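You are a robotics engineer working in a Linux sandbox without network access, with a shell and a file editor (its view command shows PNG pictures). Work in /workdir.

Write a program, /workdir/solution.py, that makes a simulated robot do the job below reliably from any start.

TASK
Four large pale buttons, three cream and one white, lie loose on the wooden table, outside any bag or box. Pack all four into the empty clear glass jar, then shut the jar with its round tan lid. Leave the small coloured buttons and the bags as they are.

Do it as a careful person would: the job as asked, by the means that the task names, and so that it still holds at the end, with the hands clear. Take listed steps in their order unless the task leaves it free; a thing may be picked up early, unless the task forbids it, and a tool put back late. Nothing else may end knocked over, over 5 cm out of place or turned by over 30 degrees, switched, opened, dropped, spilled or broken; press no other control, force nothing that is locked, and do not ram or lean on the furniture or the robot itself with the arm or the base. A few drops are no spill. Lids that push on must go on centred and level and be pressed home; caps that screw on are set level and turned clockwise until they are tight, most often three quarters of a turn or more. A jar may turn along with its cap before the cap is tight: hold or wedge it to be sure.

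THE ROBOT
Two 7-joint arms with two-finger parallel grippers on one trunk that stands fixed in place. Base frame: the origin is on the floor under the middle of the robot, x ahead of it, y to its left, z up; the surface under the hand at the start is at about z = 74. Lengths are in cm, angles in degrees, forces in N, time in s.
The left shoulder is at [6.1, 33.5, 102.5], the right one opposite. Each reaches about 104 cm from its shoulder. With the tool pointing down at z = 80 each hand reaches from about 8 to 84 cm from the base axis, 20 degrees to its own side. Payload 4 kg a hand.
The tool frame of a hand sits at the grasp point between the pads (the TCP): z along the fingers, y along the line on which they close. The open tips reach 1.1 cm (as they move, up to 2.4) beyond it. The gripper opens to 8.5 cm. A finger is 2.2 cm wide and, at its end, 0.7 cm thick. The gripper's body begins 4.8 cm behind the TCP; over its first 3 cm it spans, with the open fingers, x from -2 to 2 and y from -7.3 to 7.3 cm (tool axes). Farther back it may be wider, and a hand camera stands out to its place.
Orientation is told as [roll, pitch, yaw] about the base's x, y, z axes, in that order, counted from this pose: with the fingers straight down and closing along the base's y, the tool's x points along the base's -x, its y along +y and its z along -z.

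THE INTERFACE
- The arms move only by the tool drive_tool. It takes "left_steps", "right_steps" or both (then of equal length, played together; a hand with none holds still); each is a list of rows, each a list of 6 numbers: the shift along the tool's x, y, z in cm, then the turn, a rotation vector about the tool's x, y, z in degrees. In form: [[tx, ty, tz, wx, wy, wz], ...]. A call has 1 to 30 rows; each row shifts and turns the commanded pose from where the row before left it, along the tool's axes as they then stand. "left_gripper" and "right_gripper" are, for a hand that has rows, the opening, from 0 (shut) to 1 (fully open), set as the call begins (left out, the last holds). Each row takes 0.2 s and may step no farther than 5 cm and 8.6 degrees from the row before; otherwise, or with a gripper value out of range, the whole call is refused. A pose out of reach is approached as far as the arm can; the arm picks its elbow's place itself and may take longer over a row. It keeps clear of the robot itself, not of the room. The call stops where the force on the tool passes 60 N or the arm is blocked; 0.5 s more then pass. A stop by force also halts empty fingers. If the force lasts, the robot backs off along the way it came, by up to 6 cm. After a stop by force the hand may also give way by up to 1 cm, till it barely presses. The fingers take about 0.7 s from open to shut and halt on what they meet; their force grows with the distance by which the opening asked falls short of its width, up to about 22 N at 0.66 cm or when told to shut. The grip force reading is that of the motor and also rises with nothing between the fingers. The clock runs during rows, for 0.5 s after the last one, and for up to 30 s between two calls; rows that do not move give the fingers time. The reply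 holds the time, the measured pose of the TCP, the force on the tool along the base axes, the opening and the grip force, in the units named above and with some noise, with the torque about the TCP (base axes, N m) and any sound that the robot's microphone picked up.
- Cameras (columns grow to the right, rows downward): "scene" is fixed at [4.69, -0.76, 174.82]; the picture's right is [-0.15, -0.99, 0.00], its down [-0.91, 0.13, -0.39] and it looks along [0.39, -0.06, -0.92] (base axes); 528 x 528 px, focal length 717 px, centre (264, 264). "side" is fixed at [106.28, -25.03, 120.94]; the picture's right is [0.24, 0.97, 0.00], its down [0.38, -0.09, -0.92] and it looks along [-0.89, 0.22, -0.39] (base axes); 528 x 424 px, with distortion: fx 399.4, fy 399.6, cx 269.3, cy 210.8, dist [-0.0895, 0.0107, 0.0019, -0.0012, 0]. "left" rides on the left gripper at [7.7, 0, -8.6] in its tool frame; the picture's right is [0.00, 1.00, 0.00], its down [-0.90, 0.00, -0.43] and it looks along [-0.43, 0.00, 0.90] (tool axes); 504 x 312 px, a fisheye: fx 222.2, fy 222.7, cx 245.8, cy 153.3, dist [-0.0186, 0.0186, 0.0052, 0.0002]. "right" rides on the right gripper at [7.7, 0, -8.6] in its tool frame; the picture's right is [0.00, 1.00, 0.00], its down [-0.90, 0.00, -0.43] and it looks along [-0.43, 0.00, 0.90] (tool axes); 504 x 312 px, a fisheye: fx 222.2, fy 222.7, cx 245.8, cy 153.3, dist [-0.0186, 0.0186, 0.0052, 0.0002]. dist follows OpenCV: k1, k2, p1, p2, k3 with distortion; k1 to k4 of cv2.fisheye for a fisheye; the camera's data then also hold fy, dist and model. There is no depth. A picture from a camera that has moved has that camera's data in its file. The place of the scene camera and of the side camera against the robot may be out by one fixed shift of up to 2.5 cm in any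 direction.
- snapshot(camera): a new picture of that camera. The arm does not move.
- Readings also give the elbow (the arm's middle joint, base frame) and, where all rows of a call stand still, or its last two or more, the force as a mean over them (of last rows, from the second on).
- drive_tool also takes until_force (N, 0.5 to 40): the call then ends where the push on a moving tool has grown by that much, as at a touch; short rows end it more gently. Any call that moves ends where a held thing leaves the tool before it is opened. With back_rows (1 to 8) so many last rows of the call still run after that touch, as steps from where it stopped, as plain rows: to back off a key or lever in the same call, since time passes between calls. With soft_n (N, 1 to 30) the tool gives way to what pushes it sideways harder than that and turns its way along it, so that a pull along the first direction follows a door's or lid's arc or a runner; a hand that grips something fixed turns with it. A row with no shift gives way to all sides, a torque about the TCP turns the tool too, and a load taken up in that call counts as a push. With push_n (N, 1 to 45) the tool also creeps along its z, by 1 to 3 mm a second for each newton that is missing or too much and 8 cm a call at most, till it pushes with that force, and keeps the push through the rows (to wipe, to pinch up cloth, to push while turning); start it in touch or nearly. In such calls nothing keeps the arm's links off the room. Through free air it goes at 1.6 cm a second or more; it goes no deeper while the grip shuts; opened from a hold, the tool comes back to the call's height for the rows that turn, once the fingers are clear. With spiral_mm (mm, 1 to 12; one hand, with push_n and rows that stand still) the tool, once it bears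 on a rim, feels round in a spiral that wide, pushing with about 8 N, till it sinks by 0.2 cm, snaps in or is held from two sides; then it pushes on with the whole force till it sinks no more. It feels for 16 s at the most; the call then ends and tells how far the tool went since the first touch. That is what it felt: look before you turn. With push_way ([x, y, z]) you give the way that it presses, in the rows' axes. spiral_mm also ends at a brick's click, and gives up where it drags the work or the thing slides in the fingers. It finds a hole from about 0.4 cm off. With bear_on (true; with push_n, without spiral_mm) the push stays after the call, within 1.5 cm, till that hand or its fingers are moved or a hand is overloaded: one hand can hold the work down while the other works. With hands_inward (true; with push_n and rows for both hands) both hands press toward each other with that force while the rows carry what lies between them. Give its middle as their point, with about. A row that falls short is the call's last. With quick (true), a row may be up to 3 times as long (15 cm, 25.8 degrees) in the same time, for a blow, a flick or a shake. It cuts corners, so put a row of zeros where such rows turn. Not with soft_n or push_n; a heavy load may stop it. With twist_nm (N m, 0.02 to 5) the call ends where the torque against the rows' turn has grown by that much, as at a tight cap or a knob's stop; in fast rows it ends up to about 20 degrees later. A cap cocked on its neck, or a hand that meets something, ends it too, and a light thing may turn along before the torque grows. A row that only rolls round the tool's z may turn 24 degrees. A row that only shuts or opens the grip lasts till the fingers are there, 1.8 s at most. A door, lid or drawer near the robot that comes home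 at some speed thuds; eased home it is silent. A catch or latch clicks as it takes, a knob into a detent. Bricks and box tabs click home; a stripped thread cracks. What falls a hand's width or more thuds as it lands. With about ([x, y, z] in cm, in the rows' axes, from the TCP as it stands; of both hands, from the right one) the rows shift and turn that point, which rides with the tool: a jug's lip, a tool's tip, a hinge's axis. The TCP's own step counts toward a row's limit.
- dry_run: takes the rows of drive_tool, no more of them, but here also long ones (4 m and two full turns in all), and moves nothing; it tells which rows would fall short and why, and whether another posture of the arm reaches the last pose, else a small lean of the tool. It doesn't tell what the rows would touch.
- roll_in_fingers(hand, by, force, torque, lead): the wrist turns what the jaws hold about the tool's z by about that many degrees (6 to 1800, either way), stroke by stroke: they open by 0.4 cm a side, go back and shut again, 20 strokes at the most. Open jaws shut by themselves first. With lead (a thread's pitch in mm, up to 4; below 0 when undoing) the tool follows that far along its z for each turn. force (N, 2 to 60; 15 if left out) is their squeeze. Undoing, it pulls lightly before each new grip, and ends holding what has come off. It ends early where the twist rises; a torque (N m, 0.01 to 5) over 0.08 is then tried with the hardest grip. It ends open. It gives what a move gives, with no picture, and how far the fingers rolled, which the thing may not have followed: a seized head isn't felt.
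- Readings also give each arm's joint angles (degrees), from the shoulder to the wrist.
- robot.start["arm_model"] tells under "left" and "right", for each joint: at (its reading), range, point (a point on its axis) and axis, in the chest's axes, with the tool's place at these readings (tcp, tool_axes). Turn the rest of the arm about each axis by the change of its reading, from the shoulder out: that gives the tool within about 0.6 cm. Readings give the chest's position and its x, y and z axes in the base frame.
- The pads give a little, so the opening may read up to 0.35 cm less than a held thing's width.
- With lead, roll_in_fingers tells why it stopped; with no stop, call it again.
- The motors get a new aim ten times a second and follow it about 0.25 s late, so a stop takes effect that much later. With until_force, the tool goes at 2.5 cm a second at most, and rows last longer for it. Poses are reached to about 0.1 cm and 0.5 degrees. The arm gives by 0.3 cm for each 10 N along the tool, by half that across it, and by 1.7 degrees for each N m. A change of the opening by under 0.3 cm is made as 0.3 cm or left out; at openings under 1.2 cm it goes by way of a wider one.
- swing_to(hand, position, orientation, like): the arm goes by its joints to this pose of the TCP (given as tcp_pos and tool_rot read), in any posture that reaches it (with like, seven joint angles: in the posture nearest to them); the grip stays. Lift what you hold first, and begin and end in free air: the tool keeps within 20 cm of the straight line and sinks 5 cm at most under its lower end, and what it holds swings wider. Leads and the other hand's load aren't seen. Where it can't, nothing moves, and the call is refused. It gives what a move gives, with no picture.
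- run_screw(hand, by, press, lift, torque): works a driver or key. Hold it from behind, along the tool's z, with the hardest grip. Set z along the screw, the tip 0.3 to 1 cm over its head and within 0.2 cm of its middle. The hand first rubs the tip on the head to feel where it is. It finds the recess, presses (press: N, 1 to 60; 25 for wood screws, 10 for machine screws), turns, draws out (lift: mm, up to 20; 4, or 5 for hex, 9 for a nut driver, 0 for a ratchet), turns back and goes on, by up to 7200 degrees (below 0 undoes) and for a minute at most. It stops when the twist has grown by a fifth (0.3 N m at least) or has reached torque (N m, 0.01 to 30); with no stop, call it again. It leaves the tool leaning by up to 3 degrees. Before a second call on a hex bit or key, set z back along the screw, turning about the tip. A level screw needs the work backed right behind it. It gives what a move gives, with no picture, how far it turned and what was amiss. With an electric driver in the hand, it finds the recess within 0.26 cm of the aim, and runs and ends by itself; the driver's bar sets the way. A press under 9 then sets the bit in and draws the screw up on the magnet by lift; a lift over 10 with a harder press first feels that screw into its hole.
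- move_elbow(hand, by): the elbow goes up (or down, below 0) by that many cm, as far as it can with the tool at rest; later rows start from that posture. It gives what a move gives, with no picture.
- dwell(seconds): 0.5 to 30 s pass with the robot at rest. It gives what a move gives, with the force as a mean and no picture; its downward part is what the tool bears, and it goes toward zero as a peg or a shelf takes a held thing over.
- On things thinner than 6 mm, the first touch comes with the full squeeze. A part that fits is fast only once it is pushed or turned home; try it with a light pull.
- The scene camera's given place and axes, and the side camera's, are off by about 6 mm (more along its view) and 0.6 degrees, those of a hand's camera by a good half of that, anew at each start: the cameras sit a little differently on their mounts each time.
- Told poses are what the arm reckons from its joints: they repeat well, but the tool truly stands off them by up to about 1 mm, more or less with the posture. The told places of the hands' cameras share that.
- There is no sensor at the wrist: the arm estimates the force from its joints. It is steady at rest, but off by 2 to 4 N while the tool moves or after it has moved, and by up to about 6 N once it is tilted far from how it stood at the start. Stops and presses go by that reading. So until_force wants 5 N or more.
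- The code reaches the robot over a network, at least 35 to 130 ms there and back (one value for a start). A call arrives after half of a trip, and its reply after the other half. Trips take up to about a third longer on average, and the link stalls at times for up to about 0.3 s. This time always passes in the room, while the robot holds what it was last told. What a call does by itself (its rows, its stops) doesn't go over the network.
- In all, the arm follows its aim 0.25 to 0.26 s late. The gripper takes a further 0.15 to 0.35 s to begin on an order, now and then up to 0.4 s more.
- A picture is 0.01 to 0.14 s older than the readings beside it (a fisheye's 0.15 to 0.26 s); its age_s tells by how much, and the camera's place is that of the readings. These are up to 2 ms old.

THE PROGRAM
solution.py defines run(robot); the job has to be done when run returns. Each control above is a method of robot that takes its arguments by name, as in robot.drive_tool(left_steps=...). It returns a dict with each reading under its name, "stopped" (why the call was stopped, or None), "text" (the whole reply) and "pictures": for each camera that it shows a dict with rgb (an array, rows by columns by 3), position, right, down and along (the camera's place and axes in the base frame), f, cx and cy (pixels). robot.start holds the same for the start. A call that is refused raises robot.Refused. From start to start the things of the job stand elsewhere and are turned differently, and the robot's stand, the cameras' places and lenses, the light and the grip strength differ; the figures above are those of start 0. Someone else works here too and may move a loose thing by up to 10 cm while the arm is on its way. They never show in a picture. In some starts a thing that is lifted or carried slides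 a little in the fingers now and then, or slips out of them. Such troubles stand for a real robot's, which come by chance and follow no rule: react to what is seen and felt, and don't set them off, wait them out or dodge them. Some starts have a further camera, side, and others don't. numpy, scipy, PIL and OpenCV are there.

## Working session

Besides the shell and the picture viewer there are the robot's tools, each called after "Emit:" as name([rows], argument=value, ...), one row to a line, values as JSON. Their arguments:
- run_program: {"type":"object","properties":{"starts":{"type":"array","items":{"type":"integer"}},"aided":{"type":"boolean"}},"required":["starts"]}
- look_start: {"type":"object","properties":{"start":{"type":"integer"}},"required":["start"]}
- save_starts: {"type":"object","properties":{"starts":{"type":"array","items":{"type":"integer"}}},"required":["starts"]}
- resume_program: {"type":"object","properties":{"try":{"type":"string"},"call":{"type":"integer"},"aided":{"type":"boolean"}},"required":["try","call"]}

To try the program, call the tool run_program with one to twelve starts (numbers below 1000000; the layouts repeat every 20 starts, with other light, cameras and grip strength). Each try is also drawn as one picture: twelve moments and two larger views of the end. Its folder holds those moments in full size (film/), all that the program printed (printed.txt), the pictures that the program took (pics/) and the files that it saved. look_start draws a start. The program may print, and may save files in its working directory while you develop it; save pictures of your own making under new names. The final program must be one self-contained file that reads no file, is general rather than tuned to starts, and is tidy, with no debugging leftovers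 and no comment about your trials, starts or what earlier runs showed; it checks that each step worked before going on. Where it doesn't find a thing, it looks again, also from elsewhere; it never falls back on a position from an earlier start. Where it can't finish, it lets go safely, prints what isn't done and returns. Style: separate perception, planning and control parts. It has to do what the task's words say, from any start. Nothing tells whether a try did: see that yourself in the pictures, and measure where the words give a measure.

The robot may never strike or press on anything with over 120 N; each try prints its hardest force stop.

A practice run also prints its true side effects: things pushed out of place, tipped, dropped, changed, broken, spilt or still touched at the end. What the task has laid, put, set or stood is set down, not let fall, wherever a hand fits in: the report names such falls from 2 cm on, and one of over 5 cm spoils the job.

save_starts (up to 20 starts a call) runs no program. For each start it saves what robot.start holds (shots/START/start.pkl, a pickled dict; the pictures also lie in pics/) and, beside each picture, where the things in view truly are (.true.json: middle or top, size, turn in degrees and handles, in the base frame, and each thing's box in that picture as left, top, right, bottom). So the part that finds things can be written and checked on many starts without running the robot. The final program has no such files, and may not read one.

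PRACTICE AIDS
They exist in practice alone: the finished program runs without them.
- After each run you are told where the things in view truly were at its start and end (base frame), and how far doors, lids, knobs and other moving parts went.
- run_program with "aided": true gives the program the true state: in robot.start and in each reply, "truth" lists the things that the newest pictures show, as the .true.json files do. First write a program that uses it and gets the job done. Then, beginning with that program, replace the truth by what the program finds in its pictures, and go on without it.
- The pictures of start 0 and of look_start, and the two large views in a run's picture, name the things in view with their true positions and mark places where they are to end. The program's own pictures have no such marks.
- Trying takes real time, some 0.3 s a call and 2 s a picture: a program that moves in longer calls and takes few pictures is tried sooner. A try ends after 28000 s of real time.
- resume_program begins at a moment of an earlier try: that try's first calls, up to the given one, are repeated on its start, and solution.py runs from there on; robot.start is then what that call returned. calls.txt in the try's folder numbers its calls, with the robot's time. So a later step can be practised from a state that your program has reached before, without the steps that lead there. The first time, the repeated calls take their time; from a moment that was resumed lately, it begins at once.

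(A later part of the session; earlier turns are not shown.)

```bash
cd /workdir; mkdir -p src; cat > src/a_head.py <<'EOF'
import numpy as np, cv2, pickle
from collections import namedtuple
from scipy.spatial.transform import Rotation

TABLE_Z = 74.0
BUTTON_RADIUS, BUTTON_HEIGHT = 1.02, 0.4
JAR_RADIUS, JAR_HEIGHT = 4.0, 13.1
LID_RADIUS, LID_HEIGHT = 4.0, 2.0
FULL_OPENING = 8.53
Pose = namedtuple('Pose', 'position yaw lean')
DOWN = np.diag([-1.0, 1.0, -1.0])
def tool_axes(yaw, lean=0.0, roll=0.0):
    return Rotation.from_euler('xyz', [roll, lean, yaw], degrees=True).as_matrix() @ DOWN
def tip_reach(opening):
    return float(np.interp(opening, [0, 2.0, 3.3, 6.0, 8.0, 8.53], [2.38, 2.38, 2.3, 1.9, 1.3, 1.1]))
class GiveUp(Exception): pass

class Reach:
    def __init__(self, start, side):
        model = start['arm_model'][side]
        points = np.array(model['point'])
        self.sign = 1 if side == 'left' else -1
        self.shoulder = np.array(start['chest position']) + points[1] @ np.array(start['chest axes'])
        upper, fore = np.linalg.norm(points[3] - points[1]), np.linalg.norm(points[5] - points[3])
        self.hand = np.linalg.norm(np.array(model['tcp']) - points[5])
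        self.longest, self.shortest = [np.sqrt(upper**2 + fore**2 + 2*upper*fore*np.cos(np.radians(a))) for a in model['range'][3]]
    def margin(self, pose):
        wrist = pose.position - self.hand * tool_axes(pose.yaw, pose.lean)[:, 2]
        d = np.linalg.norm(wrist - self.shoulder)
        return min(d - self.shortest, self.longest - d)
    def bearing(self, xy):
        return np.degrees(np.arctan2(xy[1] - self.shoulder[1], xy[0] - self.shoulder[0]))
    def yaws(self, xy):
        return self.bearing(xy) + self.sign * np.arange(20, 291, 10)

def box(xs, ys, zs):
    return np.array(np.meshgrid(xs, ys, zs)).reshape(3, -1).T
def hand_points(opening):
    half, tip = opening / 2, tip_reach(opening)
    both = np.array([-1, 1])
    turn = np.radians(np.arange(0, 360, 20))
    knuckle = min(7.4, 6.2 + 0.25 * half)
    return np.vstack([
        box([-1.1, 0, 1.1], np.r_[both * half, both * (half + 0.8)], tip - np.array([0, 1, 2, 3.3])),
        box([-1.5, 0, 1.5], np.r_[both * half, both * (half + 1.5), both * (half + 3.1)], tip - np.array([3.9, 5])),
        box([-2, 0, 2], np.linspace(-knuckle, knuckle, 11), [-5, -7, -9.5]),
        np.array([[3.9 * np.cos(a), 3.9 * np.sin(a), z] for a in turn for z in (-9.8, -12, -14)]),
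        box([-5.7, -4.5, -3.2], [-2, 0, 2], [-8.1, -10, -12.2]),
        box([5, 6.8, 8.5, 10.2], [-1.4, 1.4], [-8.3, -10, -12.5])])
def clearance(pose, opening, cylinders):
    points = pose.position + hand_points(opening) @ tool_axes(pose.yaw, pose.lean).T
    gaps = [np.maximum(np.linalg.norm(points[:, :2] - xy, axis=1) - radius, points[:, 2] - top).min() for xy, radius, top in cylinders]
    return min(gaps, default=np.inf)
def pinch_pose(xy, yaw, lean, table):
    axes = tool_axes(yaw, lean)
    slope = abs(np.tan(np.radians(lean)))
    low = -np.sign(lean) * axes[:, 0]
    inset = min(1.1, 0.08 / slope) if lean else 0.0
    corner = np.r_[xy, table] + inset * low * [1, 1, 0]
    return Pose(corner - 1.1 * low - tip_reach(3.3) * axes[:, 2], yaw, lean)
def raised(pose, by=None, to=None):
    p = pose.position.copy(); p[2] = to if by is None else p[2] + by
    return pose._replace(position=p)

class Arm:
    def __init__(self, robot, side):
        self.robot, self.side = robot, side
        self.reach = Reach(robot.start, side)
        self.yaw = 0.0
        self.read(robot.start)
        self.aim, self.aim_axes = self.position, self.axes
    def read(self, reply):
        self.reply = reply
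        self.position = np.array(reply[self.side + '_tcp_pos'], float)
        roll, self.lean, yaw = reply[self.side + '_tool_rot']
        self.yaw += (yaw - self.yaw + 180) % 360 - 180
        self.axes = tool_axes(yaw, self.lean, roll)
        self.opening = reply[self.side + '_opening']
    @property
    def pose(self): return Pose(self.position.copy(), self.yaw, self.lean)
    def rows_to(self, pose, step):
        n = int(np.ceil(max(np.linalg.norm(pose.position - self.aim) / step, np.hypot(pose.yaw - self.yaw, pose.lean - self.lean) / 7.0, 1)))
        rows, position, axes = [], self.aim, self.aim_axes
        for t in np.arange(1, n + 1) / n:
            p = self.aim + t * (pose.position - self.aim)
            a = tool_axes(self.yaw + t * (pose.yaw - self.yaw), self.lean + t * (pose.lean - self.lean))
            rows.append(np.r_[axes.T @ (p - position), Rotation.from_matrix(axes.T @ a).as_rotvec(degrees=True)].tolist())
            position, axes = p, a
        return rows
    def drive(self, rows, opening=None, **options):
        options[self.side + '_steps'] = rows
        if opening is not None: options[self.side + '_gripper'] = min(1.0, opening / FULL_OPENING)
        self.read(self.robot.drive_tool(**options))
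        for row in rows:
            self.aim = self.aim + self.aim_axes @ row[:3]
            self.aim_axes = self.aim_axes @ Rotation.from_rotvec(row[3:], degrees=True).as_matrix()
        miss = self.position - self.aim
        twist = Rotation.from_matrix(self.aim_axes.T @ self.axes).as_rotvec(degrees=True)
        off = self.reply['stopped'] or 'push_n' in options or np.linalg.norm(miss) > 0.35 or np.linalg.norm(twist) > 1.5
        share = 1.0 if off else 0.4
        self.aim = self.aim + share * miss
        self.aim_axes = self.aim_axes @ Rotation.from_rotvec(share * twist, degrees=True).as_matrix()
        r=self.reply;k=self.side
        print('  ',k[0],'t',r['time'],r[k+'_tcp_pos'],r[k+'_tool_rot'],'miss',miss.round(2),'F',r[k+'_contact_force'],'op',r[k+'_opening'],'j',r[k+'_joint angles'],'el',r[k+'_elbow'][2],(r['stopped'] or '')[:90],[l for l in r['text'].split('\n') if not l.startswith(('left_','right_','chest','time','stopped','left joints','right joints'))])
        return self.reply['stopped']
    def move(self, pose, step=4.0, opening=None, **options):
        for _ in range(6):
            rows = self.rows_to(pose, step) + ([] if 'until_force' in options else [[0.0] * 6])
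            if self.drive(rows[:21], opening, **options): return False
            if len(rows) <= 21 and np.linalg.norm(self.position - pose.position) < 0.3 and abs(self.yaw - pose.yaw) < 1.5: return True
        print('SHORT',pose)
        return False
    def grip(self, opening): return self.drive([[0.0] * 6], opening)
EOF
cat > src/a_aided.py <<'EOF'
def run(robot):
    log=[];T={'b':[],'jar':None,'lid':None}
    arms={s:Arm(robot,s) for s in ('left','right')}
    def update(r):
        for t in r['truth']:
            c=np.array(t['centre'])
            if t['name']=='glass storage jar':
                if T['jar'] is not None and np.linalg.norm(T['jar']-c)>0.5: print('JAR MOVED',T['jar'],c)
                T['jar']=c
            if t['name']=='lid':
                if T['lid'] is not None and np.linalg.norm(T['lid']-c)>0.5: print('lid now',c,t['tilt'])
                T['lid']=c
        return [np.array(t['centre']) for t in r['truth'] if t['name']=='large button']
    def snap(tag,cam):
        r=robot.snapshot(camera=cam)
        a=arms.get(cam)
        log.append(dict(tag=tag,cam=cam,pic=r['pictures'][cam],truth=r['truth'],tcp=a and a.position,axes=a and a.axes,opening=a and a.opening))
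        b=update(r);print(tag,cam,[tuple(x.tolist()) for x in b]);return b
    def park(a):
        a.move(raised(a.pose,to=max(a.position[2],100)))
        a.move(Pose(np.array([32,a.reach.sign*50,108.]),a.reach.sign*55,0))
    def loose(bs): return [b for b in bs if np.linalg.norm(b[:2]-T['jar'][:2])>3.8 and b[2]<77]
    def cyl(b=None):
        c=[(T['jar'][:2],4,87.1),(T['lid'][:2],4,76)]
        return c+[(x[:2],1.0,74.4) for x in T['b'] if b is not None and np.linalg.norm(x-b)>1]
    def plan(a,b):
        best=None
        for yaw in a.reach.yaws(b):
            for lean in (0,-4,4,-8,8,-12,12,-16,16,-20,-24):
                p=pinch_pose(b[:2],yaw,lean,74.)
                m=min(a.reach.margin(p),a.reach.margin(raised(p,to=93)))
                g=clearance(p,3.4,cyl(b))
                if m<0.8 or g<0.6: continue
                cost=abs(lean)*0.3+abs(yaw-a.reach.bearing(b)-a.reach.sign*50)/100+2*max(0,1.5-g)+0.3*max(0,3-m)
                if best is None or cost<best[0]: best=(cost,p,g,m)
        return best
    def jarview(a,z=92.):
        j=T['jar'][:2];best=None
        for yaw in a.reach.yaws(j):
            p=Pose(np.r_[j-5.5*tool_axes(yaw)[:2,0],z],yaw,0)
            m=a.reach.margin(p)
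            cost=abs(yaw-a.yaw)/100+max(0,2-m)
            if best is None or cost<best[0]: best=(cost,p)
        return best[1]
    try:
        for c,p in robot.start['pictures'].items():
            a=arms.get(c);log.append(dict(tag='start',cam=c,pic=p,truth=robot.start['truth'],tcp=a and a.position,axes=a and a.axes,opening=a and a.opening))
        update(robot.start)
        for a in arms.values(): park(a)
        seen=snap('survey','scene')
        for a in arms.values():
            s=a.reach.sign
            for xy in ((32,17),(56,17)):
                a.move(Pose(np.array([xy[0],s*xy[1],108.]),s*5,0));seen+=snap('survey',a.side)
            park(a)
        for b in seen:
            if all(np.linalg.norm(b-x)>1 for x in T['b']):T['b'].append(b)
        cal=set();active=None
        for it in range(9):
            T['b']=loose(T['b'])
            if not T['b']:break
            opts=[]
            for i,b in enumerate(T['b']):
                for a in arms.values():
                    p=plan(a,b)
                    if p: opts.append((p[0]+(0 if a is active else 0.7)+np.linalg.norm(b[:2]-a.reach.shoulder[:2])/40,i,a.side,p))
            _,i,side,p=min(opts,key=lambda o:o[0]);a=arms[side];b=T['b'][i]
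            print('== button',b,side,p)
            if active is not a and active is not None: park(active)
            active=a
            def track(bs):
                nonlocal b
                bs=[x for x in loose(bs) if all(np.linalg.norm(x-o)>0.5 for k,o in enumerate(T['b']) if k!=i)]
                if not bs: print('LOST');return False
                n=min(bs,key=lambda x:np.linalg.norm(x-b));moved=np.linalg.norm(n-b)>0.3
                if moved: print('BUTTON MOVED',b,n)
                b=T['b'][i]=n;return not moved
            pose=p[1]
            a.move(raised(pose,to=93),opening=3.4)
            if not track(snap('button_high',side)): continue
            if side not in cal:
                cal.add(side)
                ys=a.reach.yaws(b);y2=ys[np.argmin(np.abs(np.abs(ys-pose.yaw)-120))]
                a.move(Pose(np.r_[b[:2],93],y2,0));snap('cal',side)
                a.move(Pose(np.r_[b[:2],105],(y2+pose.yaw)/2,0));snap('cal',side)
                a.move(raised(pose,to=93))
                if not track(snap('button_high',side)): continue
            a.move(raised(pose,by=3),step=0.6,until_force=10)
            a.drive([[0.]*6]*2)
            if not track(snap('button_low',side)): a.move(raised(a.pose,to=93));continue
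            a.move(raised(pose,by=-0.5),step=0.25,until_force=6)
            print('touch',a.position[2]-pose.position[2])
            snap('button_down',side)
            a.move(raised(a.pose,by=0.03))
            a.grip(0)
            a.move(raised(a.pose,to=93),step=3)
            bs=snap('lifted',side)
            if a.opening<1: print('DROPPED');track(bs);continue
            a.move(jarview(a),step=3)
            bs=snap('jar_top',side)
            if a.opening<1: print('DROPPED');track(bs);continue
            a.move(Pose(np.r_[T['jar'][:2],90.5],a.yaw,0),step=2)
            bs=snap('jar_over',side)
            a.move(Pose(np.r_[T['jar'][:2],90.5],a.yaw,0),step=2)
            a.move(Pose(np.r_[T['jar'][:2],86.1],a.yaw,0),step=0.5,until_force=6)
            if a.opening<1: print('DROPPED')
            a.grip(2.5)
            a.move(raised(a.pose,to=92),step=2)
            a.move(jarview(a));track(snap('jar_after',side))
        a=arms['right']
        if active is not a: park(active)
        for it in range(4):
            lid=T['lid'][:2]
            ys=[y for y in a.reach.yaws(lid) if clearance(Pose(np.r_[lid,76.05],y,0),8.53,cyl()[:1])>0.8]
            yaw=min(ys,key=lambda y:abs(y-a.reach.bearing(lid)+50))
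            a.move(Pose(np.r_[lid,93],yaw,0),opening=8.53);snap('lid_high','right')
            if np.linalg.norm(lid-T['lid'][:2])>0.3: continue
            y2=max(ys,key=lambda y:-abs(abs(y-yaw)-120))
            a.move(Pose(np.r_[lid,93],y2,0));snap('lid_high','right')
            a.move(Pose(np.r_[lid,79],y2,0),step=0.6,until_force=10);a.drive([[0.]*6]*2);snap('lid_low','right')
            a.move(Pose(np.r_[lid,93],y2,0));a.move(Pose(np.r_[lid,93],yaw,0))
            a.move(Pose(np.r_[lid,79],yaw,0),step=0.6,until_force=10);a.drive([[0.]*6]*2);snap('lid_low','right')
            if np.linalg.norm(lid-T['lid'][:2])>0.3: a.move(raised(a.pose,to=93));continue
            a.move(Pose(np.r_[lid,76.05],yaw,0),step=0.3,until_force=6)
            a.grip(0);snap('lid_grip','right')
            a.move(raised(a.pose,to=93),step=3);snap('lid_held','right')
            if a.opening<7: print('LID DROPPED');continue
            a.move(jarview(a),step=3);snap('lid_jar_top','right')
            if a.opening<7: print('LID DROPPED');continue
            a.move(Pose(np.r_[T['jar'][:2],90.2],a.yaw,0),step=2);snap('lid_over','right')
            off=T['lid'][:2]-a.position[:2];print('lid offset',off)
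            a.move(Pose(np.r_[T['jar'][:2]-off,90.2],a.yaw,0),step=2)
            a.move(raised(a.pose,to=88),step=0.15,until_force=6);snap('lid_touch','right')
            a.grip(8.53);a.move(raised(a.pose,to=92.5),step=1.5);snap('lid_rest','right')
            a.grip(0)
            a.move(Pose(np.r_[T['jar'][:2],90],a.yaw,0),step=0.2,until_force=6)
            for f in (15,25,35,45):
                a.drive([[0.]*6]*5,push_n=f)
                if 'snap' in a.reply['text']: break
            a.move(raised(a.pose,to=93),step=1.5);a.grip(8.53);snap('lid_shut','right')
            break
        park(a)
    finally:
        pickle.dump(log,open('log.pkl','wb'))
EOF
cat src/a_head.py src/a_aided.py > solution.py; python3 -c "import solution"
```

```text
(no output)
```

Emit:
run_program(starts=[1,2,3,5], aided=true)

```text
start 1: the program ran to its end; ended at 207 s after 119 calls; force stops 0; side effects: none; picture: runs/006_start1/film.png
truly, at the start (base frame, cm): large button middle [57.7, -10.5, 74.2], turned -87.0 degrees; glass storage jar middle [42.6, -0.9, 80.6], turned -60.0 degrees; large button middle [23.0, -1.7, 74.2], turned -138.0 degrees; large button middle [33.8, -12.7, 74.2], turned 148.0 degrees; large button middle [35.7, 14.3, 74.2], turned -19.0 degrees; bag of safety pins middle [60.6, 10.6, 74.7], turned 90.0 degrees; bag of white labels middle [62.9, 11.3, 75.1], turned 90.0 degrees; bag of olive buttons middle [68.2, 17.2, 74.7], turned 90.0 degrees; bag of black cord ends middle [66.5, 2.1, 74.7], turned 90.0 degrees; bag of brass rings middle [69.3, 8.7, 74.8], turned 90.0 degrees; bag of slate buttons middle [69.2, 13.8, 75.0], turned 90.0 degrees; lid middle [40.0, -23.0, 75.0], turned 90.0 degrees; bag of trouser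 hooks middle [70.4, 5.6, 75.0], turned 90.0 degrees; bag of black buttons middle [69.5, -2.7, 74.4], turned 90.0 degrees; bag of steel rings middle [74.3, 10.5, 74.9], turned 90.0 degrees; zip bag middle [72.0, -3.3, 74.7]
truly, at the end (base frame, cm): large button middle [57.7, -10.5, 74.2], turned -87.0 degrees; glass storage jar middle [42.6, -0.9, 80.6], turned -60.0 degrees; large button middle [42.1, 1.5, 74.6], turned -160.0 degrees; large button middle [42.1, -2.5, 74.6], turned 142.0 degrees; large button middle [35.7, 14.3, 74.2], turned -19.0 degrees; button middle [29.8, 68.7, 74.9], turned 164.0 degrees; large button middle [30.9, 71.3, 75.3], turned 136.0 degrees; large button middle [28.6, 70.6, 75.0], turned 143.0 degrees; large button middle [31.3, 71.1, 75.0], turned 123.0 degrees; large button middle [31.6, 70.6, 74.6], turned 163.0 degrees; large button middle [25.1, 69.6, 74.6], turned 104.0 degrees; large button middle [28.5, 70.4, 74.6], turned 130.0 degrees; button middle [24.9, 70.2, 74.9], turned 120.0 degrees; button middle [33.1, 72.0, 74.9], turned 93.0 degrees; button middle [29.1, 72.5, 74.6], turned 176.0 degrees; large button middle [25.8, 72.0, 74.6], turned 157.0 degrees
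 t 187.4 [42.56, -0.91, 90.21] [-0.1, 0.1, -28.6] miss [-0.02 -0.04  0.01] F [1.4, -1.0, -1.9] op 7.84 j [54.8, 32.8, 21.5, 91.3, -13.5, 58.6, 122.0] el 137.71  []
   r t 189.6 [42.64, -0.85, 89.68] [-0.1, 0.2, -28.6] miss [0.08 0.06 1.68] F [0.2, -0.1, -0.9] op 7.84 j [54.5, 33.2, 21.1, 91.5, -13.6, 57.9, 122.1] el 137.49 stopped in row 7 (right hand): the force on the tool changed by as much as was asked; the  []
lid now [42.7 -0.8 87.5] 0
lid_touch right [(57.7, -10.5, 74.2), (42.1, 1.5, 74.6), (42.1, -2.5, 74.6), (35.7, 14.3, 74.2)]
   r t 190.9 [42.63, -0.85, 89.68] [-0.1, 0.2, -28.6] miss [-0.01  0.    0.  ] F [0.3, 0.4, -1.8] op 8.52 j [54.5, 33.2, 21.1, 91.5, -13.6, 57.9, 122.0] el 137.49  []
   r t 192.2 [42.58, -0.89, 92.47] [0.0, 0.2, -28.6] miss [-0.05 -0.04 -0.03] F [0.4, -0.9, -2.6] op 8.52 j [54.6, 31.0, 21.1, 89.5, -12.4, 61.8, 121.0] el 138.4  []
lid_rest right [(57.7, -10.5, 74.2), (42.1, 1.5, 74.6), (42.1, -2.5, 74.6), (35.7, 14.3, 74.2)]
   r t 194.1 [42.58, -0.89, 92.48] [0.0, 0.2, -28.6] miss [-0.03 -0.02 -0.01] F [0.3, -0.9, -2.5] op 0.0 j [54.6, 31.0, 21.1, 89.5, -12.4, 61.8, 121.0] el 138.4  []
   r t 197.0 [42.56, -0.87, 90.86] [0.0, 0.2, -28.6] miss [-0.04  0.03  0.86] F [1.1, -0.5, -0.2] op 0.0 j [54.2, 32.1, 20.4, 90.9, -12.6, 59.3, 121.2] el 138.01 stopped in row 11 (right hand): the force on the tool changed by as much as was asked; the []
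   r t 198.6 [42.63, -0.81, 90.75] [0.2, 0.2, -28.7] miss [ 0.07  0.06 -0.11] F [-2.4, -3.5, 15.6] op 0.0 j [54.0, 32.2, 20.2, 91.0, -12.6, 59.0, 121.2] el 138.01  ['heard: snap']
   r t 199.8 [42.61, -0.86, 92.22] [0.1, 0.2, -28.6] miss [-0.02 -0.05 -0.78] F [-0.2, -0.9, -3.0] op 0.0 j [53.9, 31.1, 20.1, 89.6, -11.9, 61.3, 120.6] el 138.4  []
   r t 200.9 [42.61, -0.85, 93.0] [0.1, 0.2, -28.6] miss [-0.02 -0.04  0.  ] F [-0.4, 0.3, -2.7] op 0.0 j [53.9, 30.6, 20.1, 88.9, -11.5, 62.5, 120.3] el 138.6  []
   r t 202.5 [42.61, -0.81, 93.02] [-0.1, -0.2, -28.7] miss [-0.01  0.02  0.02] F [0.5, -0.3, -3.5] op 8.52 j [54.2, 30.7, 20.1, 88.8, -11.2, 62.6, 119.8] el 138.61  []
lid_shut right [(57.7, -10.5, 74.2), (42.1, 1.5, 74.6), (42.1, -2.5, 74.6), (35.7, 14.3, 74.2)]
   r t 203.9 [42.61, -0.77, 100.03] [-0.1, -0.2, -28.7] miss [0.   0.04 0.03] F [0.3, -1.0, -3.3] op 8.52 j [55.0, 27.0, 21.6, 81.2, -9.8, 73.7, 118.5] el 139.91  []
   r t 207.3 [31.9, -50.0, 108.05] [-0.2, 0.1, -54.9] miss [-0.1   0.    0.05] F [2.1, 0.6, -1.8] op 8.52 j [23.9, -2.0, 56.3, 101.3, 1.9, 80.0, 157.2] el 144.51  []

start 2: the program ran to its end; ended at 185 s after 102 calls; force stops 0; side effects: none; picture: runs/006_start2/film.png
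truly, at the start (base frame, cm): large button middle [54.8, -10.1, 74.2], turned 104.0 degrees; glass storage jar middle [48.7, 1.6, 80.6], turned -143.0 degrees; large button middle [24.7, 2.3, 74.2], turned 98.0 degrees; large button middle [21.6, 8.7, 74.2], turned -118.0 degrees; large button middle [25.4, 25.9, 74.2], turned -105.0 degrees; lid middle [40.0, -23.0, 75.0], turned 90.0 degrees
truly, at the end (base frame, cm): large button middle [54.8, -10.1, 74.2], turned 104.0 degrees; glass storage jar middle [48.7, 1.6, 80.6], turned -143.0 degrees; large button middle [24.7, 2.3, 74.2], turned 98.0 degrees; large button middle [47.9, 2.0, 74.6], turned -106.0 degrees; large button middle [25.4, 25.9, 74.2], turned -105.0 degrees; sorting tray middle [29.0, 74.5, 75.2], turned 90.0 degrees
5, 86.4] el 131.29  []
   r t 165.9 [48.67, 1.58, 88.8] [0.0, 0.0, -30.5] miss [-0.04  0.01  0.8 ] F [-0.8, -1.9, 2.0] op 7.85 j [16.2, 48.3, -44.9, 76.8, 34.4, 68.7, 85.8] el 130.8 stopped in row 12 (right hand): the force on the tool changed by as much as was asked; the []
lid now [48.7  1.6 87.5] 0
lid_touch right [(54.8, -10.1, 74.2), (24.7, 2.3, 74.2), (47.9, 2.0, 74.6), (25.4, 25.9, 74.2)]
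   r t 167.2 [48.67, 1.58, 88.79] [0.0, 0.0, -30.5] miss [ 0.    0.   -0.01] F [-1.1, -1.9, 1.2] op 8.51 j [16.1, 48.3, -44.9, 76.8, 34.4, 68.7, 85.8] el 130.8  []
   r t 168.6 [48.68, 1.58, 92.53] [0.1, 0.0, -30.5] miss [0.01 0.   0.03] F [-0.6, -1.6, 0.2] op 8.51 j [16.1, 46.0, -45.9, 73.6, 32.6, 73.5, 87.5] el 132.11  []
lid_rest right [(54.8, -10.1, 74.2), (24.7, 2.3, 74.2), (47.9, 2.0, 74.6), (25.4, 25.9, 74.2)]
   r t 170.3 [48.68, 1.58, 92.49] [0.0, 0.0, -30.5] miss [ 0.01  0.   -0.02] F [-0.5, -1.5, 0.2] op 0.0 j [16.1, 46.0, -45.9, 73.6, 32.6, 73.5, 87.4] el 131.99  []
   r t 173.1 [48.71, 1.55, 90.84] [0.0, 0.0, -30.5] miss [ 0.01 -0.05  0.84] F [0.3, -1.5, 2.3] op 0.0 j [16.1, 47.0, -45.3, 75.0, 33.2, 71.3, 86.9] el 131.51 stopped in row 11 (right hand): the force on the tool changed by as much as was asked; the []
   r t 174.7 [48.74, 1.6, 90.8] [0.3, -0.2, -30.6] miss [ 0.03  0.05 -0.04] F [-0.3, -2.8, 14.6] op 0.0 j [16.1, 46.8, -45.2, 75.3, 33.4, 70.8, 86.7] el 131.59  []
   r t 176.3 [48.73, 1.56, 90.72] [0.3, -0.2, -30.6] miss [-0.01 -0.04 -0.08] F [-3.8, -5.9, 25.7] op 0.0 j [16.1, 46.9, -45.2, 75.5, 33.4, 70.6, 86.7] el 131.59  ['heard: snap']
   r t 177.6 [48.7, 1.61, 91.54] [-0.5, -0.1, -30.5] miss [-0.03  0.05 -1.46] F [0.1, -1.5, 1.0] op 0.0 j [16.7, 46.7, -45.1, 73.7, 32.9, 73.0, 87.2] el 131.6  []
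   r t 178.6 [48.71, 1.55, 93.01] [0.2, -0.1, -30.5] miss [-0.02 -0.01  0.01] F [-0.2, -1.5, 0.2] op 0.0 j [16.1, 45.5, -45.7, 73.3, 32.2, 73.8, 87.8] el 132.3  []
   r t 180.4 [48.7, 1.56, 92.99] [0.2, -0.1, -30.5] miss [-0.02  0.   -0.01] F [-0.1, -1.4, 0.3] op 8.47 j [16.1, 45.5, -45.7, 73.3, 32.2, 73.8, 87.8] el 132.3  []
lid_shut right [(54.8, -10.1, 74.2), (24.7, 2.3, 74.2), (47.9, 2.0, 74.6), (25.4, 25.9, 74.2)]
   r t 181.7 [48.7, 1.55, 100.07] [0.1, -0.1, -30.5] miss [ 0.   -0.01  0.07] F [1.1, -0.8, 1.3] op 8.47 j [17.1, 42.2, -46.8, 65.0, 29.6, 84.0, 90.7] el 134.0  []
   r t 185.3 [31.92, -49.96, 108.19] [-0.1, -0.1, -55.2] miss [-0.08  0.04  0.19] F [-0.1, -0.2, -1.5] op 8.47 j [-64.4, 1.0, -31.3, 99.1, 0.6, 80.0, 157.9] el 144.6  []

start 3: the program ran to its end; ended at 153 s after 101 calls; force stops 0; side effects: none; picture: runs/006_start3/film.png
truly, at the start (base frame, cm): large button middle [59.7, -22.2, 74.2], turned 85.0 degrees; glass storage jar middle [34.8, 3.7, 80.6], turned 86.0 degrees; large button middle [42.1, 8.7, 74.2], turned 3.0 degrees; large button middle [47.1, 16.7, 74.2], turned 163.0 degrees; large button middle [28.9, 37.3, 74.2], turned 109.0 degrees; lid middle [40.0, -13.0, 75.0], turned 90.0 degrees
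truly, at the end (base frame, cm): large button middle [59.7, -22.2, 74.2], turned 85.0 degrees; glass storage jar middle [34.8, 3.7, 80.6], turned 86.0 degrees; large button middle [42.1, 8.7, 74.2], turned 3.0 degrees; large button middle [34.8, 3.7, 74.6], turned 160.0 degrees; large button middle [28.9, 37.3, 74.2], turned 109.0 degrees
)]
lid offset [-0.02  0.02]
   r t 131.4 [34.84, 3.67, 90.14] [-0.3, 0.0, -17.4] miss [ 0.02 -0.01 -0.06] F [0.6, -0.4, 0.1] op 7.97 j [28.4, 35.2, -36.6, 93.9, 23.6, 59.2, 90.1] el 137.09  []
   r t 135.0 [34.85, 3.69, 88.55] [0.2, 0.1, -17.4] miss [0.01 0.02 0.55] F [-0.5, -0.9, 1.2] op 7.97 j [28.6, 36.2, -36.1, 95.5, 24.6, 56.2, 89.4] el 136.7 stopped in row 15 (right hand): the force on the tool changed by as much as was asked; the []
lid now [34.8  3.7 87.5] 0
lid_touch right [(59.7, -22.2, 74.2), (42.1, 8.7, 74.2), (34.8, 3.7, 74.6), (28.9, 37.3, 74.2)]
   r t 136.3 [34.86, 3.69, 88.55] [0.2, 0.1, -17.4] miss [0.01 0.   0.  ] F [-0.3, -0.9, 0.4] op 8.52 j [28.6, 36.2, -36.1, 95.5, 24.6, 56.2, 89.4] el 136.7  []
   r t 137.7 [34.87, 3.7, 92.52] [-0.3, 0.0, -17.4] miss [0.01 0.01 0.02] F [-0.1, -1.6, -1.1] op 8.52 j [27.8, 33.5, -37.7, 91.7, 22.4, 62.7, 91.2] el 137.8  []
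lid_rest right [(59.7, -22.2, 74.2), (42.1, 8.7, 74.2), (34.8, 3.7, 74.6), (28.9, 37.3, 74.2)]
   r t 139.7 [34.86, 3.69, 92.49] [-0.3, 0.0, -17.4] miss [-0.   -0.   -0.02] F [-0.2, -1.7, -1.1] op 0.0 j [27.9, 33.6, -37.7, 91.7, 22.4, 62.7, 91.2] el 137.8  []
   r t 142.4 [34.82, 3.72, 90.88] [0.2, 0.1, -17.4] miss [0.02 0.02 0.88] F [-0.3, -0.8, 1.4] op 0.0 j [27.9, 34.4, -37.2, 93.6, 23.2, 59.7, 90.5] el 137.41 stopped in row 11 (right hand): the force on the tool changed by as much as was asked; the []
   r t 144.0 [34.81, 3.78, 90.77] [0.3, 0.0, -17.4] miss [-0.01  0.06 -0.11] F [-1.4, -3.2, 15.2] op 0.0 j [28.1, 34.5, -37.1, 93.7, 23.4, 59.5, 90.3] el 137.42  ['heard: snap']
   r t 145.2 [34.86, 3.71, 92.25] [-0.4, 0.0, -17.4] miss [ 0.05 -0.07 -0.75] F [0.7, -1.5, -0.9] op 0.0 j [28.0, 33.8, -37.6, 91.8, 22.6, 62.6, 91.0] el 137.68  []
   r t 146.2 [34.77, 3.77, 93.01] [0.1, 0.1, -17.4] miss [-0.04 -0.01  0.01] F [-0.1, -0.1, -1.6] op 0.0 j [27.6, 33.0, -38.1, 91.6, 22.1, 63.1, 91.3] el 138.0  []
   r t 148.1 [34.77, 3.78, 92.99] [0.0, 0.1, -17.4] miss [-0.02  0.   -0.01] F [-0.1, -0.1, -1.6] op 8.47 j [27.6, 33.1, -38.1, 91.6, 22.1, 63.1, 91.3] el 138.0  []
lid_shut right [(59.7, -22.2, 74.2), (42.1, 8.7, 74.2), (34.8, 3.7, 74.6), (28.9, 37.3, 74.2)]
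   r t 149.5 [34.82, 3.77, 100.07] [0.1, 0.1, -17.4] miss [ 0.05 -0.01  0.07] F [-0.8, 0.1, -1.7] op 8.47 j [26.5, 29.0, -40.2, 83.8, 18.9, 74.0, 94.3] el 139.49  []
   r t 153.1 [31.96, -50.03, 107.92] [0.0, 0.0, -54.8] miss [-0.04 -0.03 -0.08] F [1.0, -0.8, 0.1] op 8.47 j [-34.1, 0.2, -0.6, 100.3, 0.0, 79.5, 158.7] el 144.6  []

start 5: the program ran to its end; ended at 204 s after 119 calls; force stops 0; side effects: none; picture: runs/006_start5/film.png
truly, at the start (base frame, cm): large button middle [57.9, -18.3, 74.2], turned 61.0 degrees; glass storage jar middle [53.0, -7.9, 80.6], turned -92.0 degrees; large button middle [40.1, -31.7, 74.2], turned -10.0 degrees; large button middle [40.0, 31.8, 74.2], turned 37.0 degrees; large button middle [52.5, -0.9, 74.2], turned -3.0 degrees; lid middle [40.0, -23.0, 75.0], turned 90.0 degrees
truly, at the end (base frame, cm): large button middle [53.2, -8.4, 74.6], turned 55.0 degrees; glass storage jar middle [53.0, -7.9, 80.6], turned -92.0 degrees; large button middle [55.2, -6.3, 74.6], turned -91.0 degrees; large button middle [40.0, 31.8, 74.2], turned 37.0 degrees; large button middle [52.5, -0.9, 74.2], turned -3.0 degrees; button middle [29.8, 68.7, 74.9], turned 164.0 degrees; large button middle [30.9, 71.3, 75.3], turned 136.0 degrees; large button middle [28.6, 70.6, 75.0], turned 143.0 degrees; large button middle [31.3, 71.1, 75.0], turned 123.0 degrees; large button middle [31.6, 70.6, 74.6], turned 163.0 degrees; large button middle [25.1, 69.6, 74.6], turned 104.0 degrees; large button middle [28.5, 70.4, 74.6], turned 130.0 degrees; button middle [24.9, 70.2, 74.9], turned 120.0 degrees; button middle [33.1, 72.0, 74.9], turned 93.0 degrees; button middle [29.1, 72.5, 74.6], turned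 176.0 degrees; large button middle [25.8, 72.0, 74.6], turned 157.0 degrees
t 183.3 [53.0, -7.94, 90.14] [-0.1, -0.1, -32.0] miss [ 0.03 -0.02 -0.06] F [1.4, 1.1, 2.3] op 7.84 j [171.5, -59.2, 103.2, 82.3, 57.6, 82.8, 79.9] el 124.5  []
   r t 186.7 [53.01, -7.91, 88.59] [-0.1, -0.1, -32.0] miss [0.01 0.03 0.59] F [1.1, 0.1, 3.3] op 7.84 j [171.5, -60.4, 103.9, 83.5, 58.7, 81.3, 79.1] el 123.8 stopped in row 14 (right hand): the force on the tool changed by as much as was asked; the []
lid now [53.  -7.9 87.5] 0
lid_touch right [(53.2, -8.4, 74.6), (55.2, -6.3, 74.6), (40.0, 31.8, 74.2), (52.5, -0.9, 74.2)]
   r t 187.9 [53.01, -7.91, 88.58] [-0.1, -0.1, -32.0] miss [ 0.    0.   -0.01] F [1.1, 0.5, 2.5] op 8.51 j [171.5, -60.4, 103.9, 83.5, 58.7, 81.3, 79.1] el 123.8  []
   r t 189.3 [52.96, -7.97, 92.47] [-0.1, -0.1, -32.0] miss [-0.05 -0.06 -0.03] F [0.7, 0.4, -0.8] op 8.51 j [171.4, -57.8, 101.7, 80.4, 56.3, 85.4, 80.9] el 125.39  []
lid_rest right [(53.2, -8.4, 74.6), (55.2, -6.3, 74.6), (40.0, 31.8, 74.2), (52.5, -0.9, 74.2)]
   r t 190.9 [52.96, -7.97, 92.44] [-0.1, -0.1, -32.0] miss [-0.03 -0.04 -0.05] F [0.5, 0.3, -0.9] op 0.0 j [171.5, -57.8, 101.8, 80.4, 56.3, 85.4, 80.9] el 125.4  []
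   r t 193.6 [53.01, -7.88, 90.91] [-0.1, -0.1, -32.0] miss [0.01 0.02 0.91] F [0.1, -0.9, 1.2] op 0.0 j [171.5, -59.0, 102.4, 81.6, 57.4, 84.0, 80.1] el 124.69 stopped in row 10 (right hand): the force on the tool changed by as much as was asked; the []
   r t 195.1 [53.0, -7.87, 90.76] [0.3, -0.2, -32.0] miss [-0.01  0.01 -0.15] F [-2.4, 1.9, 13.9] op 0.0 j [171.3, -59.0, 102.3, 82.1, 57.7, 83.4, 79.9] el 124.67  ['heard: snap']
   r t 196.3 [52.99, -7.87, 92.29] [0.1, -0.2, -32.0] miss [-0.01  0.   -0.71] F [-0.5, 0.9, -1.8] op 0.0 j [171.4, -58.1, 101.5, 80.7, 56.7, 85.2, 80.6] el 125.31  []
   r t 197.2 [52.98, -7.86, 92.95] [0.1, -0.1, -32.0] miss [-0.02  0.01 -0.05] F [0.4, 0.3, -0.8] op 0.0 j [171.4, -57.6, 101.2, 80.1, 56.3, 85.9, 80.9] el 125.5  []
   r t 199.0 [53.01, -7.85, 93.01] [0.0, 0.1, -32.0] miss [0.02 0.02 0.03] F [0.4, 1.0, -0.4] op 8.48 j [171.5, -57.7, 101.1, 79.7, 56.2, 86.2, 81.2] el 125.5  []
lid_shut right [(53.2, -8.4, 74.6), (55.2, -6.3, 74.6), (40.0, 31.8, 74.2), (52.5, -0.9, 74.2)]
   r t 200.2 [52.97, -7.84, 100.04] [0.0, 0.1, -32.0] miss [-0.04  0.01  0.04] F [0.0, 1.2, 0.7] op 8.48 j [172.6, -53.4, 98.2, 71.9, 52.8, 94.4, 84.8] el 128.1  []
   r t 203.6 [31.97, -50.01, 108.21] [-0.3, 0.0, -54.9] miss [-0.03 -0.01  0.21] F [1.2, 0.9, 1.0] op 8.48 j [85.7, -46.6, 60.3, 101.1, 40.4, 103.1, 100.3] el 131.8  []
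```

```bash
cd /workdir; for s in 1 2 3 5; do echo START $s; grep -E "^==|MOVED|LOST|DROPPED|SHORT|^touch|lid offset" runs/006_start$s/printed.txt | sed 's/np.float64//g; s/Pose(position=array//' | cut -c1-190; done; sed -n 1,30p runs/006_start5/printed.txt | cut -c1-200
```

```text
START 1
== button [ 33.8 -12.7  74.2] right ((0.0), ([ 33.8, -12.7,  76.3]), yaw=(-13.925813705619767), lean=0), (3.870734244339671), (9.862280273735188))
touch 0.010000000000005116
LOST
== button [ 33.8 -12.7  74.2] right ((0.0), ([ 33.8, -12.7,  76.3]), yaw=(-13.925813705619767), lean=0), (3.870734244339671), (9.862280273735188))
BUTTON MOVED [ 33.8 -12.7  74.2] [31.3 71.1 75. ]
== button [23.  -1.7 74.2] right ((0.0), ([23. , -1.7, 76.3]), yaw=(11.831032579908886), lean=0), (9.703458644253775), (11.085341876859545))
touch 0.0
LOST
== button [23.  -1.7 74.2] right ((0.0), ([23. , -1.7, 76.3]), yaw=(11.831032579908886), lean=0), (9.703458644253775), (11.085341876859545))
LOST
== button [23.  -1.7 74.2] right ((0.0), ([23. , -1.7, 76.3]), yaw=(11.831032579908886), lean=0), (9.703458644253775), (11.085341876859545))
LOST
== button [23.  -1.7 74.2] right ((0.0), ([23. , -1.7, 76.3]), yaw=(11.831032579908886), lean=0), (9.703458644253775), (11.085341876859545))
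LOST
== button [23.  -1.7 74.2] right ((0.0), ([23. , -1.7, 76.3]), yaw=(11.831032579908886), lean=0), (9.703458644253775), (11.085341876859545))
LOST
== button [23.  -1.7 74.2] right ((0.0), ([23. , -1.7, 76.3]), yaw=(11.831032579908886), lean=0), (9.703458644253775), (11.085341876859545))
LOST
== button [23.  -1.7 74.2] right ((0.0), ([23. , -1.7, 76.3]), yaw=(11.831032579908886), lean=0), (9.703458644253775), (11.085341876859545))
LOST
lid offset [ 0.02 -0.03]
START 2
== button [21.6  8.7 74.2] left ((0.0), ([21.6,  8.7, 76.3]), yaw=(-7.876541127252288), lean=0), (3.4464408960249093), (5.3786952326873525))
touch 0.030000000000001137
LOST
== button [21.6  8.7 74.2] left ((0.0), ([21.6,  8.7, 76.3]), yaw=(-7.876541127252288), lean=0), (3.4464408960249093), (5.3786952326873525))
LOST
== button [21.6  8.7 74.2] left ((0.0), ([21.6,  8.7, 76.3]), yaw=(-7.876541127252288), lean=0), (3.4464408960249093), (5.3786952326873525))
LOST
== button [21.6  8.7 74.2] left ((0.0), ([21.6,  8.7, 76.3]), yaw=(-7.876541127252288), lean=0), (3.4464408960249093), (5.3786952326873525))
LOST
== button [21.6  8.7 74.2] left ((0.0), ([21.6,  8.7, 76.3]), yaw=(-7.876541127252288), lean=0), (3.4464408960249093), (5.3786952326873525))
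LOST
== button [21.6  8.7 74.2] left ((0.0), ([21.6,  8.7, 76.3]), yaw=(-7.876541127252288), lean=0), (3.4464408960249093), (5.3786952326873525))
LOST
== button [21.6  8.7 74.2] left ((0.0), ([21.6,  8.7, 76.3]), yaw=(-7.876541127252288), lean=0), (3.4464408960249093), (5.3786952326873525))
LOST
== button [21.6  8.7 74.2] left ((0.0), ([21.6,  8.7, 76.3]), yaw=(-7.876541127252288), lean=0), (3.4464408960249093), (5.3786952326873525))
LOST
== button [21.6  8.7 74.2] left ((0.0), ([21.6,  8.7, 76.3]), yaw=(-7.876541127252288), lean=0), (3.4464408960249093), (5.3786952326873525))
LOST
lid offset [0.   0.02]
START 3
== button [47.1 16.7 74.2] left ((0.0), ([47.1, 16.7, 76.3]), yaw=(27.691945739712384), lean=0), (4.04000639431346), (20.03644256770606))
touch 0.010000000000005116
LOST
== button [47.1 16.7 74.2] left ((0.0), ([47.1, 16.7, 76.3]), yaw=(27.691945739712384), lean=0), (4.04000639431346), (20.03644256770606))
LOST
== button [47.1 16.7 74.2] left ((0.0), ([47.1, 16.7, 76.3]), yaw=(27.691945739712384), lean=0), (4.04000639431346), (20.03644256770606))
LOST
== button [47.1 16.7 74.2] left ((0.0), ([47.1, 16.7, 76.3]), yaw=(27.691945739712384), lean=0), (4.04000639431346), (20.03644256770606))
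LOST
== button [47.1 16.7 74.2] left ((0.0), ([47.1, 16.7, 76.3]), yaw=(27.691945739712384), lean=0), (4.04000639431346), (20.03644256770606))
LOST
== button [47.1 16.7 74.2] left ((0.0), ([47.1, 16.7, 76.3]), yaw=(27.691945739712384), lean=0), (4.04000639431346), (20.03644256770606))
LOST
== button [47.1 16.7 74.2] left ((0.0), ([47.1, 16.7, 76.3]), yaw=(27.691945739712384), lean=0), (4.04000639431346), (20.03644256770606))
LOST
== button [47.1 16.7 74.2] left ((0.0), ([47.1, 16.7, 76.3]), yaw=(27.691945739712384), lean=0), (4.04000639431346), (20.03644256770606))
LOST
== button [47.1 16.7 74.2] left ((0.0), ([47.1, 16.7, 76.3]), yaw=(27.691945739712384), lean=0), (4.04000639431346), (20.03644256770606))
LOST
lid offset [-0.02  0.02]
START 5
== button [ 40.1 -31.7  74.2] right ((0.0), ([ 40.1, -31.7,  76.3]), yaw=(-48.214871189667996), lean=0), (1.914814814814818), (9.635496096079155))
touch 0.030000000000001137
LOST
== button [ 40.1 -31.7  74.2] right ((0.0), ([ 40.1, -31.7,  76.3]), yaw=(-48.214871189667996), lean=0), (1.914814814814818), (9.635496096079155))
BUTTON MOVED [ 40.1 -31.7  74.2] [31.3 71.1 75. ]
== button [ 57.9 -18.3  74.2] right ((0.1), ([ 57.9, -18.3,  76.3]), yaw=(-24.302498494821556), lean=0), (2.066779886459), (15.957839941557957))
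touch 0.030000000000001137
LOST
== button [ 57.9 -18.3  74.2] right ((0.1), ([ 57.9, -18.3,  76.3]), yaw=(-24.302498494821556), lean=0), (2.066779886459), (15.957839941557957))
LOST
== button [ 57.9 -18.3  74.2] right ((0.1), ([ 57.9, -18.3,  76.3]), yaw=(-24.302498494821556), lean=0), (2.066779886459), (15.957839941557957))
LOST
== button [ 57.9 -18.3  74.2] right ((0.1), ([ 57.9, -18.3,  76.3]), yaw=(-24.302498494821556), lean=0), (2.066779886459), (15.957839941557957))
LOST
== button [ 57.9 -18.3  74.2] right ((0.1), ([ 57.9, -18.3,  76.3]), yaw=(-24.302498494821556), lean=0), (2.066779886459), (15.957839941557957))
LOST
== button [ 57.9 -18.3  74.2] right ((0.1), ([ 57.9, -18.3,  76.3]), yaw=(-24.302498494821556), lean=0), (2.066779886459), (15.957839941557957))
LOST
== button [ 57.9 -18.3  74.2] right ((0.1), ([ 57.9, -18.3,  76.3]), yaw=(-24.302498494821556), lean=0), (2.066779886459), (15.957839941557957))
LOST
lid offset [0.03 0.02]
   l t 1.0 [36.8, 8.01, 113.82] [0.1, 0.0, 0.0] miss [ 0.01 -0.02 -0.01] F [0.0, 0.0, 0.0] op 8.51 j [41.8, 11.3, 3.8, 76.9, -0.6, 91.9, 141.8] el 143.7  []
   l t 4.1 [31.96, 50.04, 107.98] [-0.1, 0.2, 54.9] miss [-0.04  0.04 -0.02] F [1.0, -0.4, -0.6] op 8.51 j [5.2, -0.9, 38.7, 101.0, 0.4, 79.8, 158.5] el 144.6  []
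   r t 5.0 [36.91, -27.44, 118.99] [0.0, 0.0, 0.0] miss [0.   0.01 0.  ] F [0.6, 0.0, 1.5] op 8.51 j [116.6, -24.2, 70.9, 81.1, 23.8, 105.8, 139.6] el 141.09  []
   r t 7.4 [31.96, -50.05, 108.0] [0.2, 0.1, -54.9] miss [-0.04 -0.05  0.  ] F [1.6, 0.5, 1.0] op 8.51 j [75.7, -34.9, 68.5, 101.6, 32.1, 92.2, 115.2] el 137.3  []
survey scene [(57.9, -18.3, 74.2), (40.1, -31.7, 74.2), (40.0, 31.8, 74.2), (52.5, -0.9, 74.2), (30.9, 71.3, 75.3), (28.6, 70.6, 75.0), (31.6, 70.6, 74.6), (25.8, 72.0, 74.6), (31.4, 73.9, 75.3), (27.
   l t 10.1 [32.06, 16.95, 107.88] [0.3, 0.0, 5.0] miss [ 0.06 -0.05 -0.12] F [0.4, -0.9, -0.2] op 8.51 j [33.8, -0.3, 2.1, 100.8, 0.2, 79.7, 143.3] el 144.61  []
survey left [(57.9, -18.3, 74.2), (40.1, -31.7, 74.2), (40.0, 31.8, 74.2), (52.5, -0.9, 74.2)]
   l t 12.1 [56.09, 17.08, 108.01] [-0.2, 0.2, 5.1] miss [0.09 0.08 0.01] F [-0.3, -1.4, -0.9] op 8.51 j [22.7, 30.1, 10.3, 59.9, -5.4, 90.5, 161.2] el 138.8  []
survey left [(57.9, -18.3, 74.2), (40.1, -31.7, 74.2), (40.0, 31.8, 74.2), (52.5, -0.9, 74.2)]
   l t 13.1 [56.06, 17.07, 108.01] [-0.2, 0.1, 5.1] miss [-0.03 -0.01  0.  ] F [-0.4, -1.2, -1.1] op 8.51 j [22.7, 30.1, 10.3, 60.0, -5.3, 90.4, 161.1] el 138.81  []
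   l t 16.4 [31.99, 50.04, 108.04] [-0.1, 0.1, 55.2] miss [-0.01  0.04  0.04] F [-0.8, -1.5, 0.3] op 8.51 j [-1.7, -0.8, 31.8, 100.9, 0.3, 79.8, 158.1] el 144.6  []
   r t 18.9 [32.01, -16.97, 108.06] [-0.2, 0.1, -4.9] miss [0.01 0.03 0.06] F [0.5, 0.6, 1.6] op 8.51 j [117.2, -10.6, 75.2, 102.1, 10.4, 80.9, 131.2] el 143.99  []
survey right [(57.9, -18.3, 74.2), (40.1, -31.7, 74.2), (40.0, 31.8, 74.2), (52.5, -0.9, 74.2), (30.9, 71.3, 75.3), (28.6, 70.6, 75.0), (31.3, 71.1, 75.0), (31.6, 70.6, 74.6), (25.1, 69.6, 74.6), (28.
   r t 21.5 [56.09, -17.11, 107.96] [-0.1, 0.1, -5.0] miss [ 0.09 -0.11 -0.04] F [1.2, 1.6, 0.5] op 8.51 j [167.2, -40.8, 115.2, 61.1, 36.5, 97.2, 134.9] el 134.7  []
survey right [(57.9, -18.3, 74.2), (40.1, -31.7, 74.2), (40.0, 31.8, 74.2), (52.5, -0.9, 74.2), (30.9, 71.3, 75.3), (28.6, 70.6, 75.0), (31.3, 71.1, 75.0), (31.6, 70.6, 74.6), (25.1, 69.6, 74.6)]
   r t 22.5 [56.06, -17.12, 107.99] [-0.1, 0.1, -5.0] miss [-0.03 -0.01  0.03] F [1.2, 1.4, 0.2] op 8.51 j [167.1, -40.7, 115.2, 61.2, 36.5, 97.1, 134.8] el 134.7  []
   r t 25.5 [31.89, -49.91, 107.86] [0.3, 0.0, -55.2] miss [-0.11  0.09 -0.14] F [2.1, 0.8, 2.1] op 8.51 j [77.4, 4.0, 118.4, 102.1, -3.8, 79.7, 166.6] el 144.41  []
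== button [ 40.1 -31.7  74.2] right (np.float64(0.0), Pose(position=array([ 40.1, -31.7,  76.3]), yaw=np.float64(-48.214871189667996), lean=0), np.float64(1.914814814814818), np.float64(9.635496096079
   r t 32.6 [40.06, -31.66, 92.95] [0.0, 0.0, -48.5] miss [-0.04  0.04 -0.05] F [-0.6, 0.9, 2.2] op 3.39 j [131.3, -21.5, 118.3, 117.0, 23.2, 54.8, 106.4] el 141.8  []
button_high right [(57.9, -18.3, 74.2), (40.1, -31.7, 74.2), (40.0, 31.8, 74.2), (52.5, -0.9, 74.2), (30.9, 71.3, 75.3), (28.6, 70.6, 75.0), (31.3, 71.1, 75.0), (31.6, 70.6, 74.6), (25.1, 69.6, 74.6),
   r t 37.1 [40.09, -31.68, 92.93] [-0.1, 0.1, -168.3] miss [-0.01  0.02 -0.07] F [1.3, 0.9, 1.7] op 3.39 j [146.5, -15.3, 141.2, 116.7, 11.9, 51.8, -0.1] el 143.2  []
cal right [(57.9, -18.3, 74.2), (40.1, -31.7, 74.2), (40.0, 31.8, 74.2), (52.5, -0.9, 74.2), (30.9, 71.3, 75.3), (28.6, 70.6, 75.0), (31.3, 71.1, 75.0), (31.6, 70.6, 74.6), (25.1, 69.6, 74.6), (28.5, 
   r t 39.7 [40.08, -31.7, 105.05] [0.1, 0.0, -108.0] miss [-0.02  0.    0.05] F [-0.2, 0.4, 1.2] op 3.39 j [131.2, -6.3, 127.2, 101.8, 5.3, 74.4, 66.8] el 144.38  []
cal right [(57.9, -18.3, 74.2), (40.1, -31.7, 74.2), (40.0, 31.8, 74.2), (52.5, -0.9, 74.2), (30.9, 71.3, 75.3), (28.6, 70.6, 75.0), (31.3, 71.1, 75.0), (31.6, 70.6, 74.6), (25.1, 69.6, 74.6), (28.5, 
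   r t 42.4 [40.13, -31.69, 92.98] [-0.2, 0.1, -48.2] miss [ 0.03  0.01 -0.02] F [-0.6, 1.3, 1.7] op 3.39 j [132.4, -21.2, 119.9, 116.6, 22.5, 54.9, 107.6] el 141.91  []
button_high right [(57.9, -18.3, 74.2), (40.1, -31.7, 74.2), (40.0, 31.8, 74.2), (52.5, -0.9, 74.2), (30.9, 71.3, 75.3), (28.6, 70.6, 75.0), (31.3, 71.1, 75.0), (31.6, 70.6, 74.6), (25.1, 69.6, 74.6),
   r t 48.0 [40.08, -31.68, 80.36] [-0.2, 0.1, -48.3] miss [-0.02  0.02 -0.13] F [0.3, 0.3, 1.3] op 3.39 j [148.1, -35.4, 137.8, 125.9, 43.3, 34.6, 89.2] el 137.0  []
   r t 49.0 [40.08, -31.71, 79.23] [-0.2, 0.1, -48.2] miss [-0.02 -0.01 -0.07] F [0.9, -0.3, 2.2] op 3.39 j [150.2, -36.4, 140.8, 126.4, 44.6, 32.2, 88.4] el 136.6  []
   r t 50.0 [40.09, -31.72, 79.23] [-0.2, 0.1, -48.3] miss [-0.   -0.02 -0.04] F [0.9, -0.4, 2.2] op 3.39 j [150.2, -36.3, 140.9, 126.4, 44.7, 32.2, 88.3] el 136.6  []
button_low right [(57.9, -18.3, 74.2), (40.1, -31.7, 74.2), (40.0, 31.8, 74.2), (52.5, -0.9, 74.2), (30.9, 71.3, 75.3), (28.6, 70.6, 75.0), (31.3, 71.1, 75.0), (31.6, 70.6, 74.6), (25.1, 69.6, 74.6), 
```

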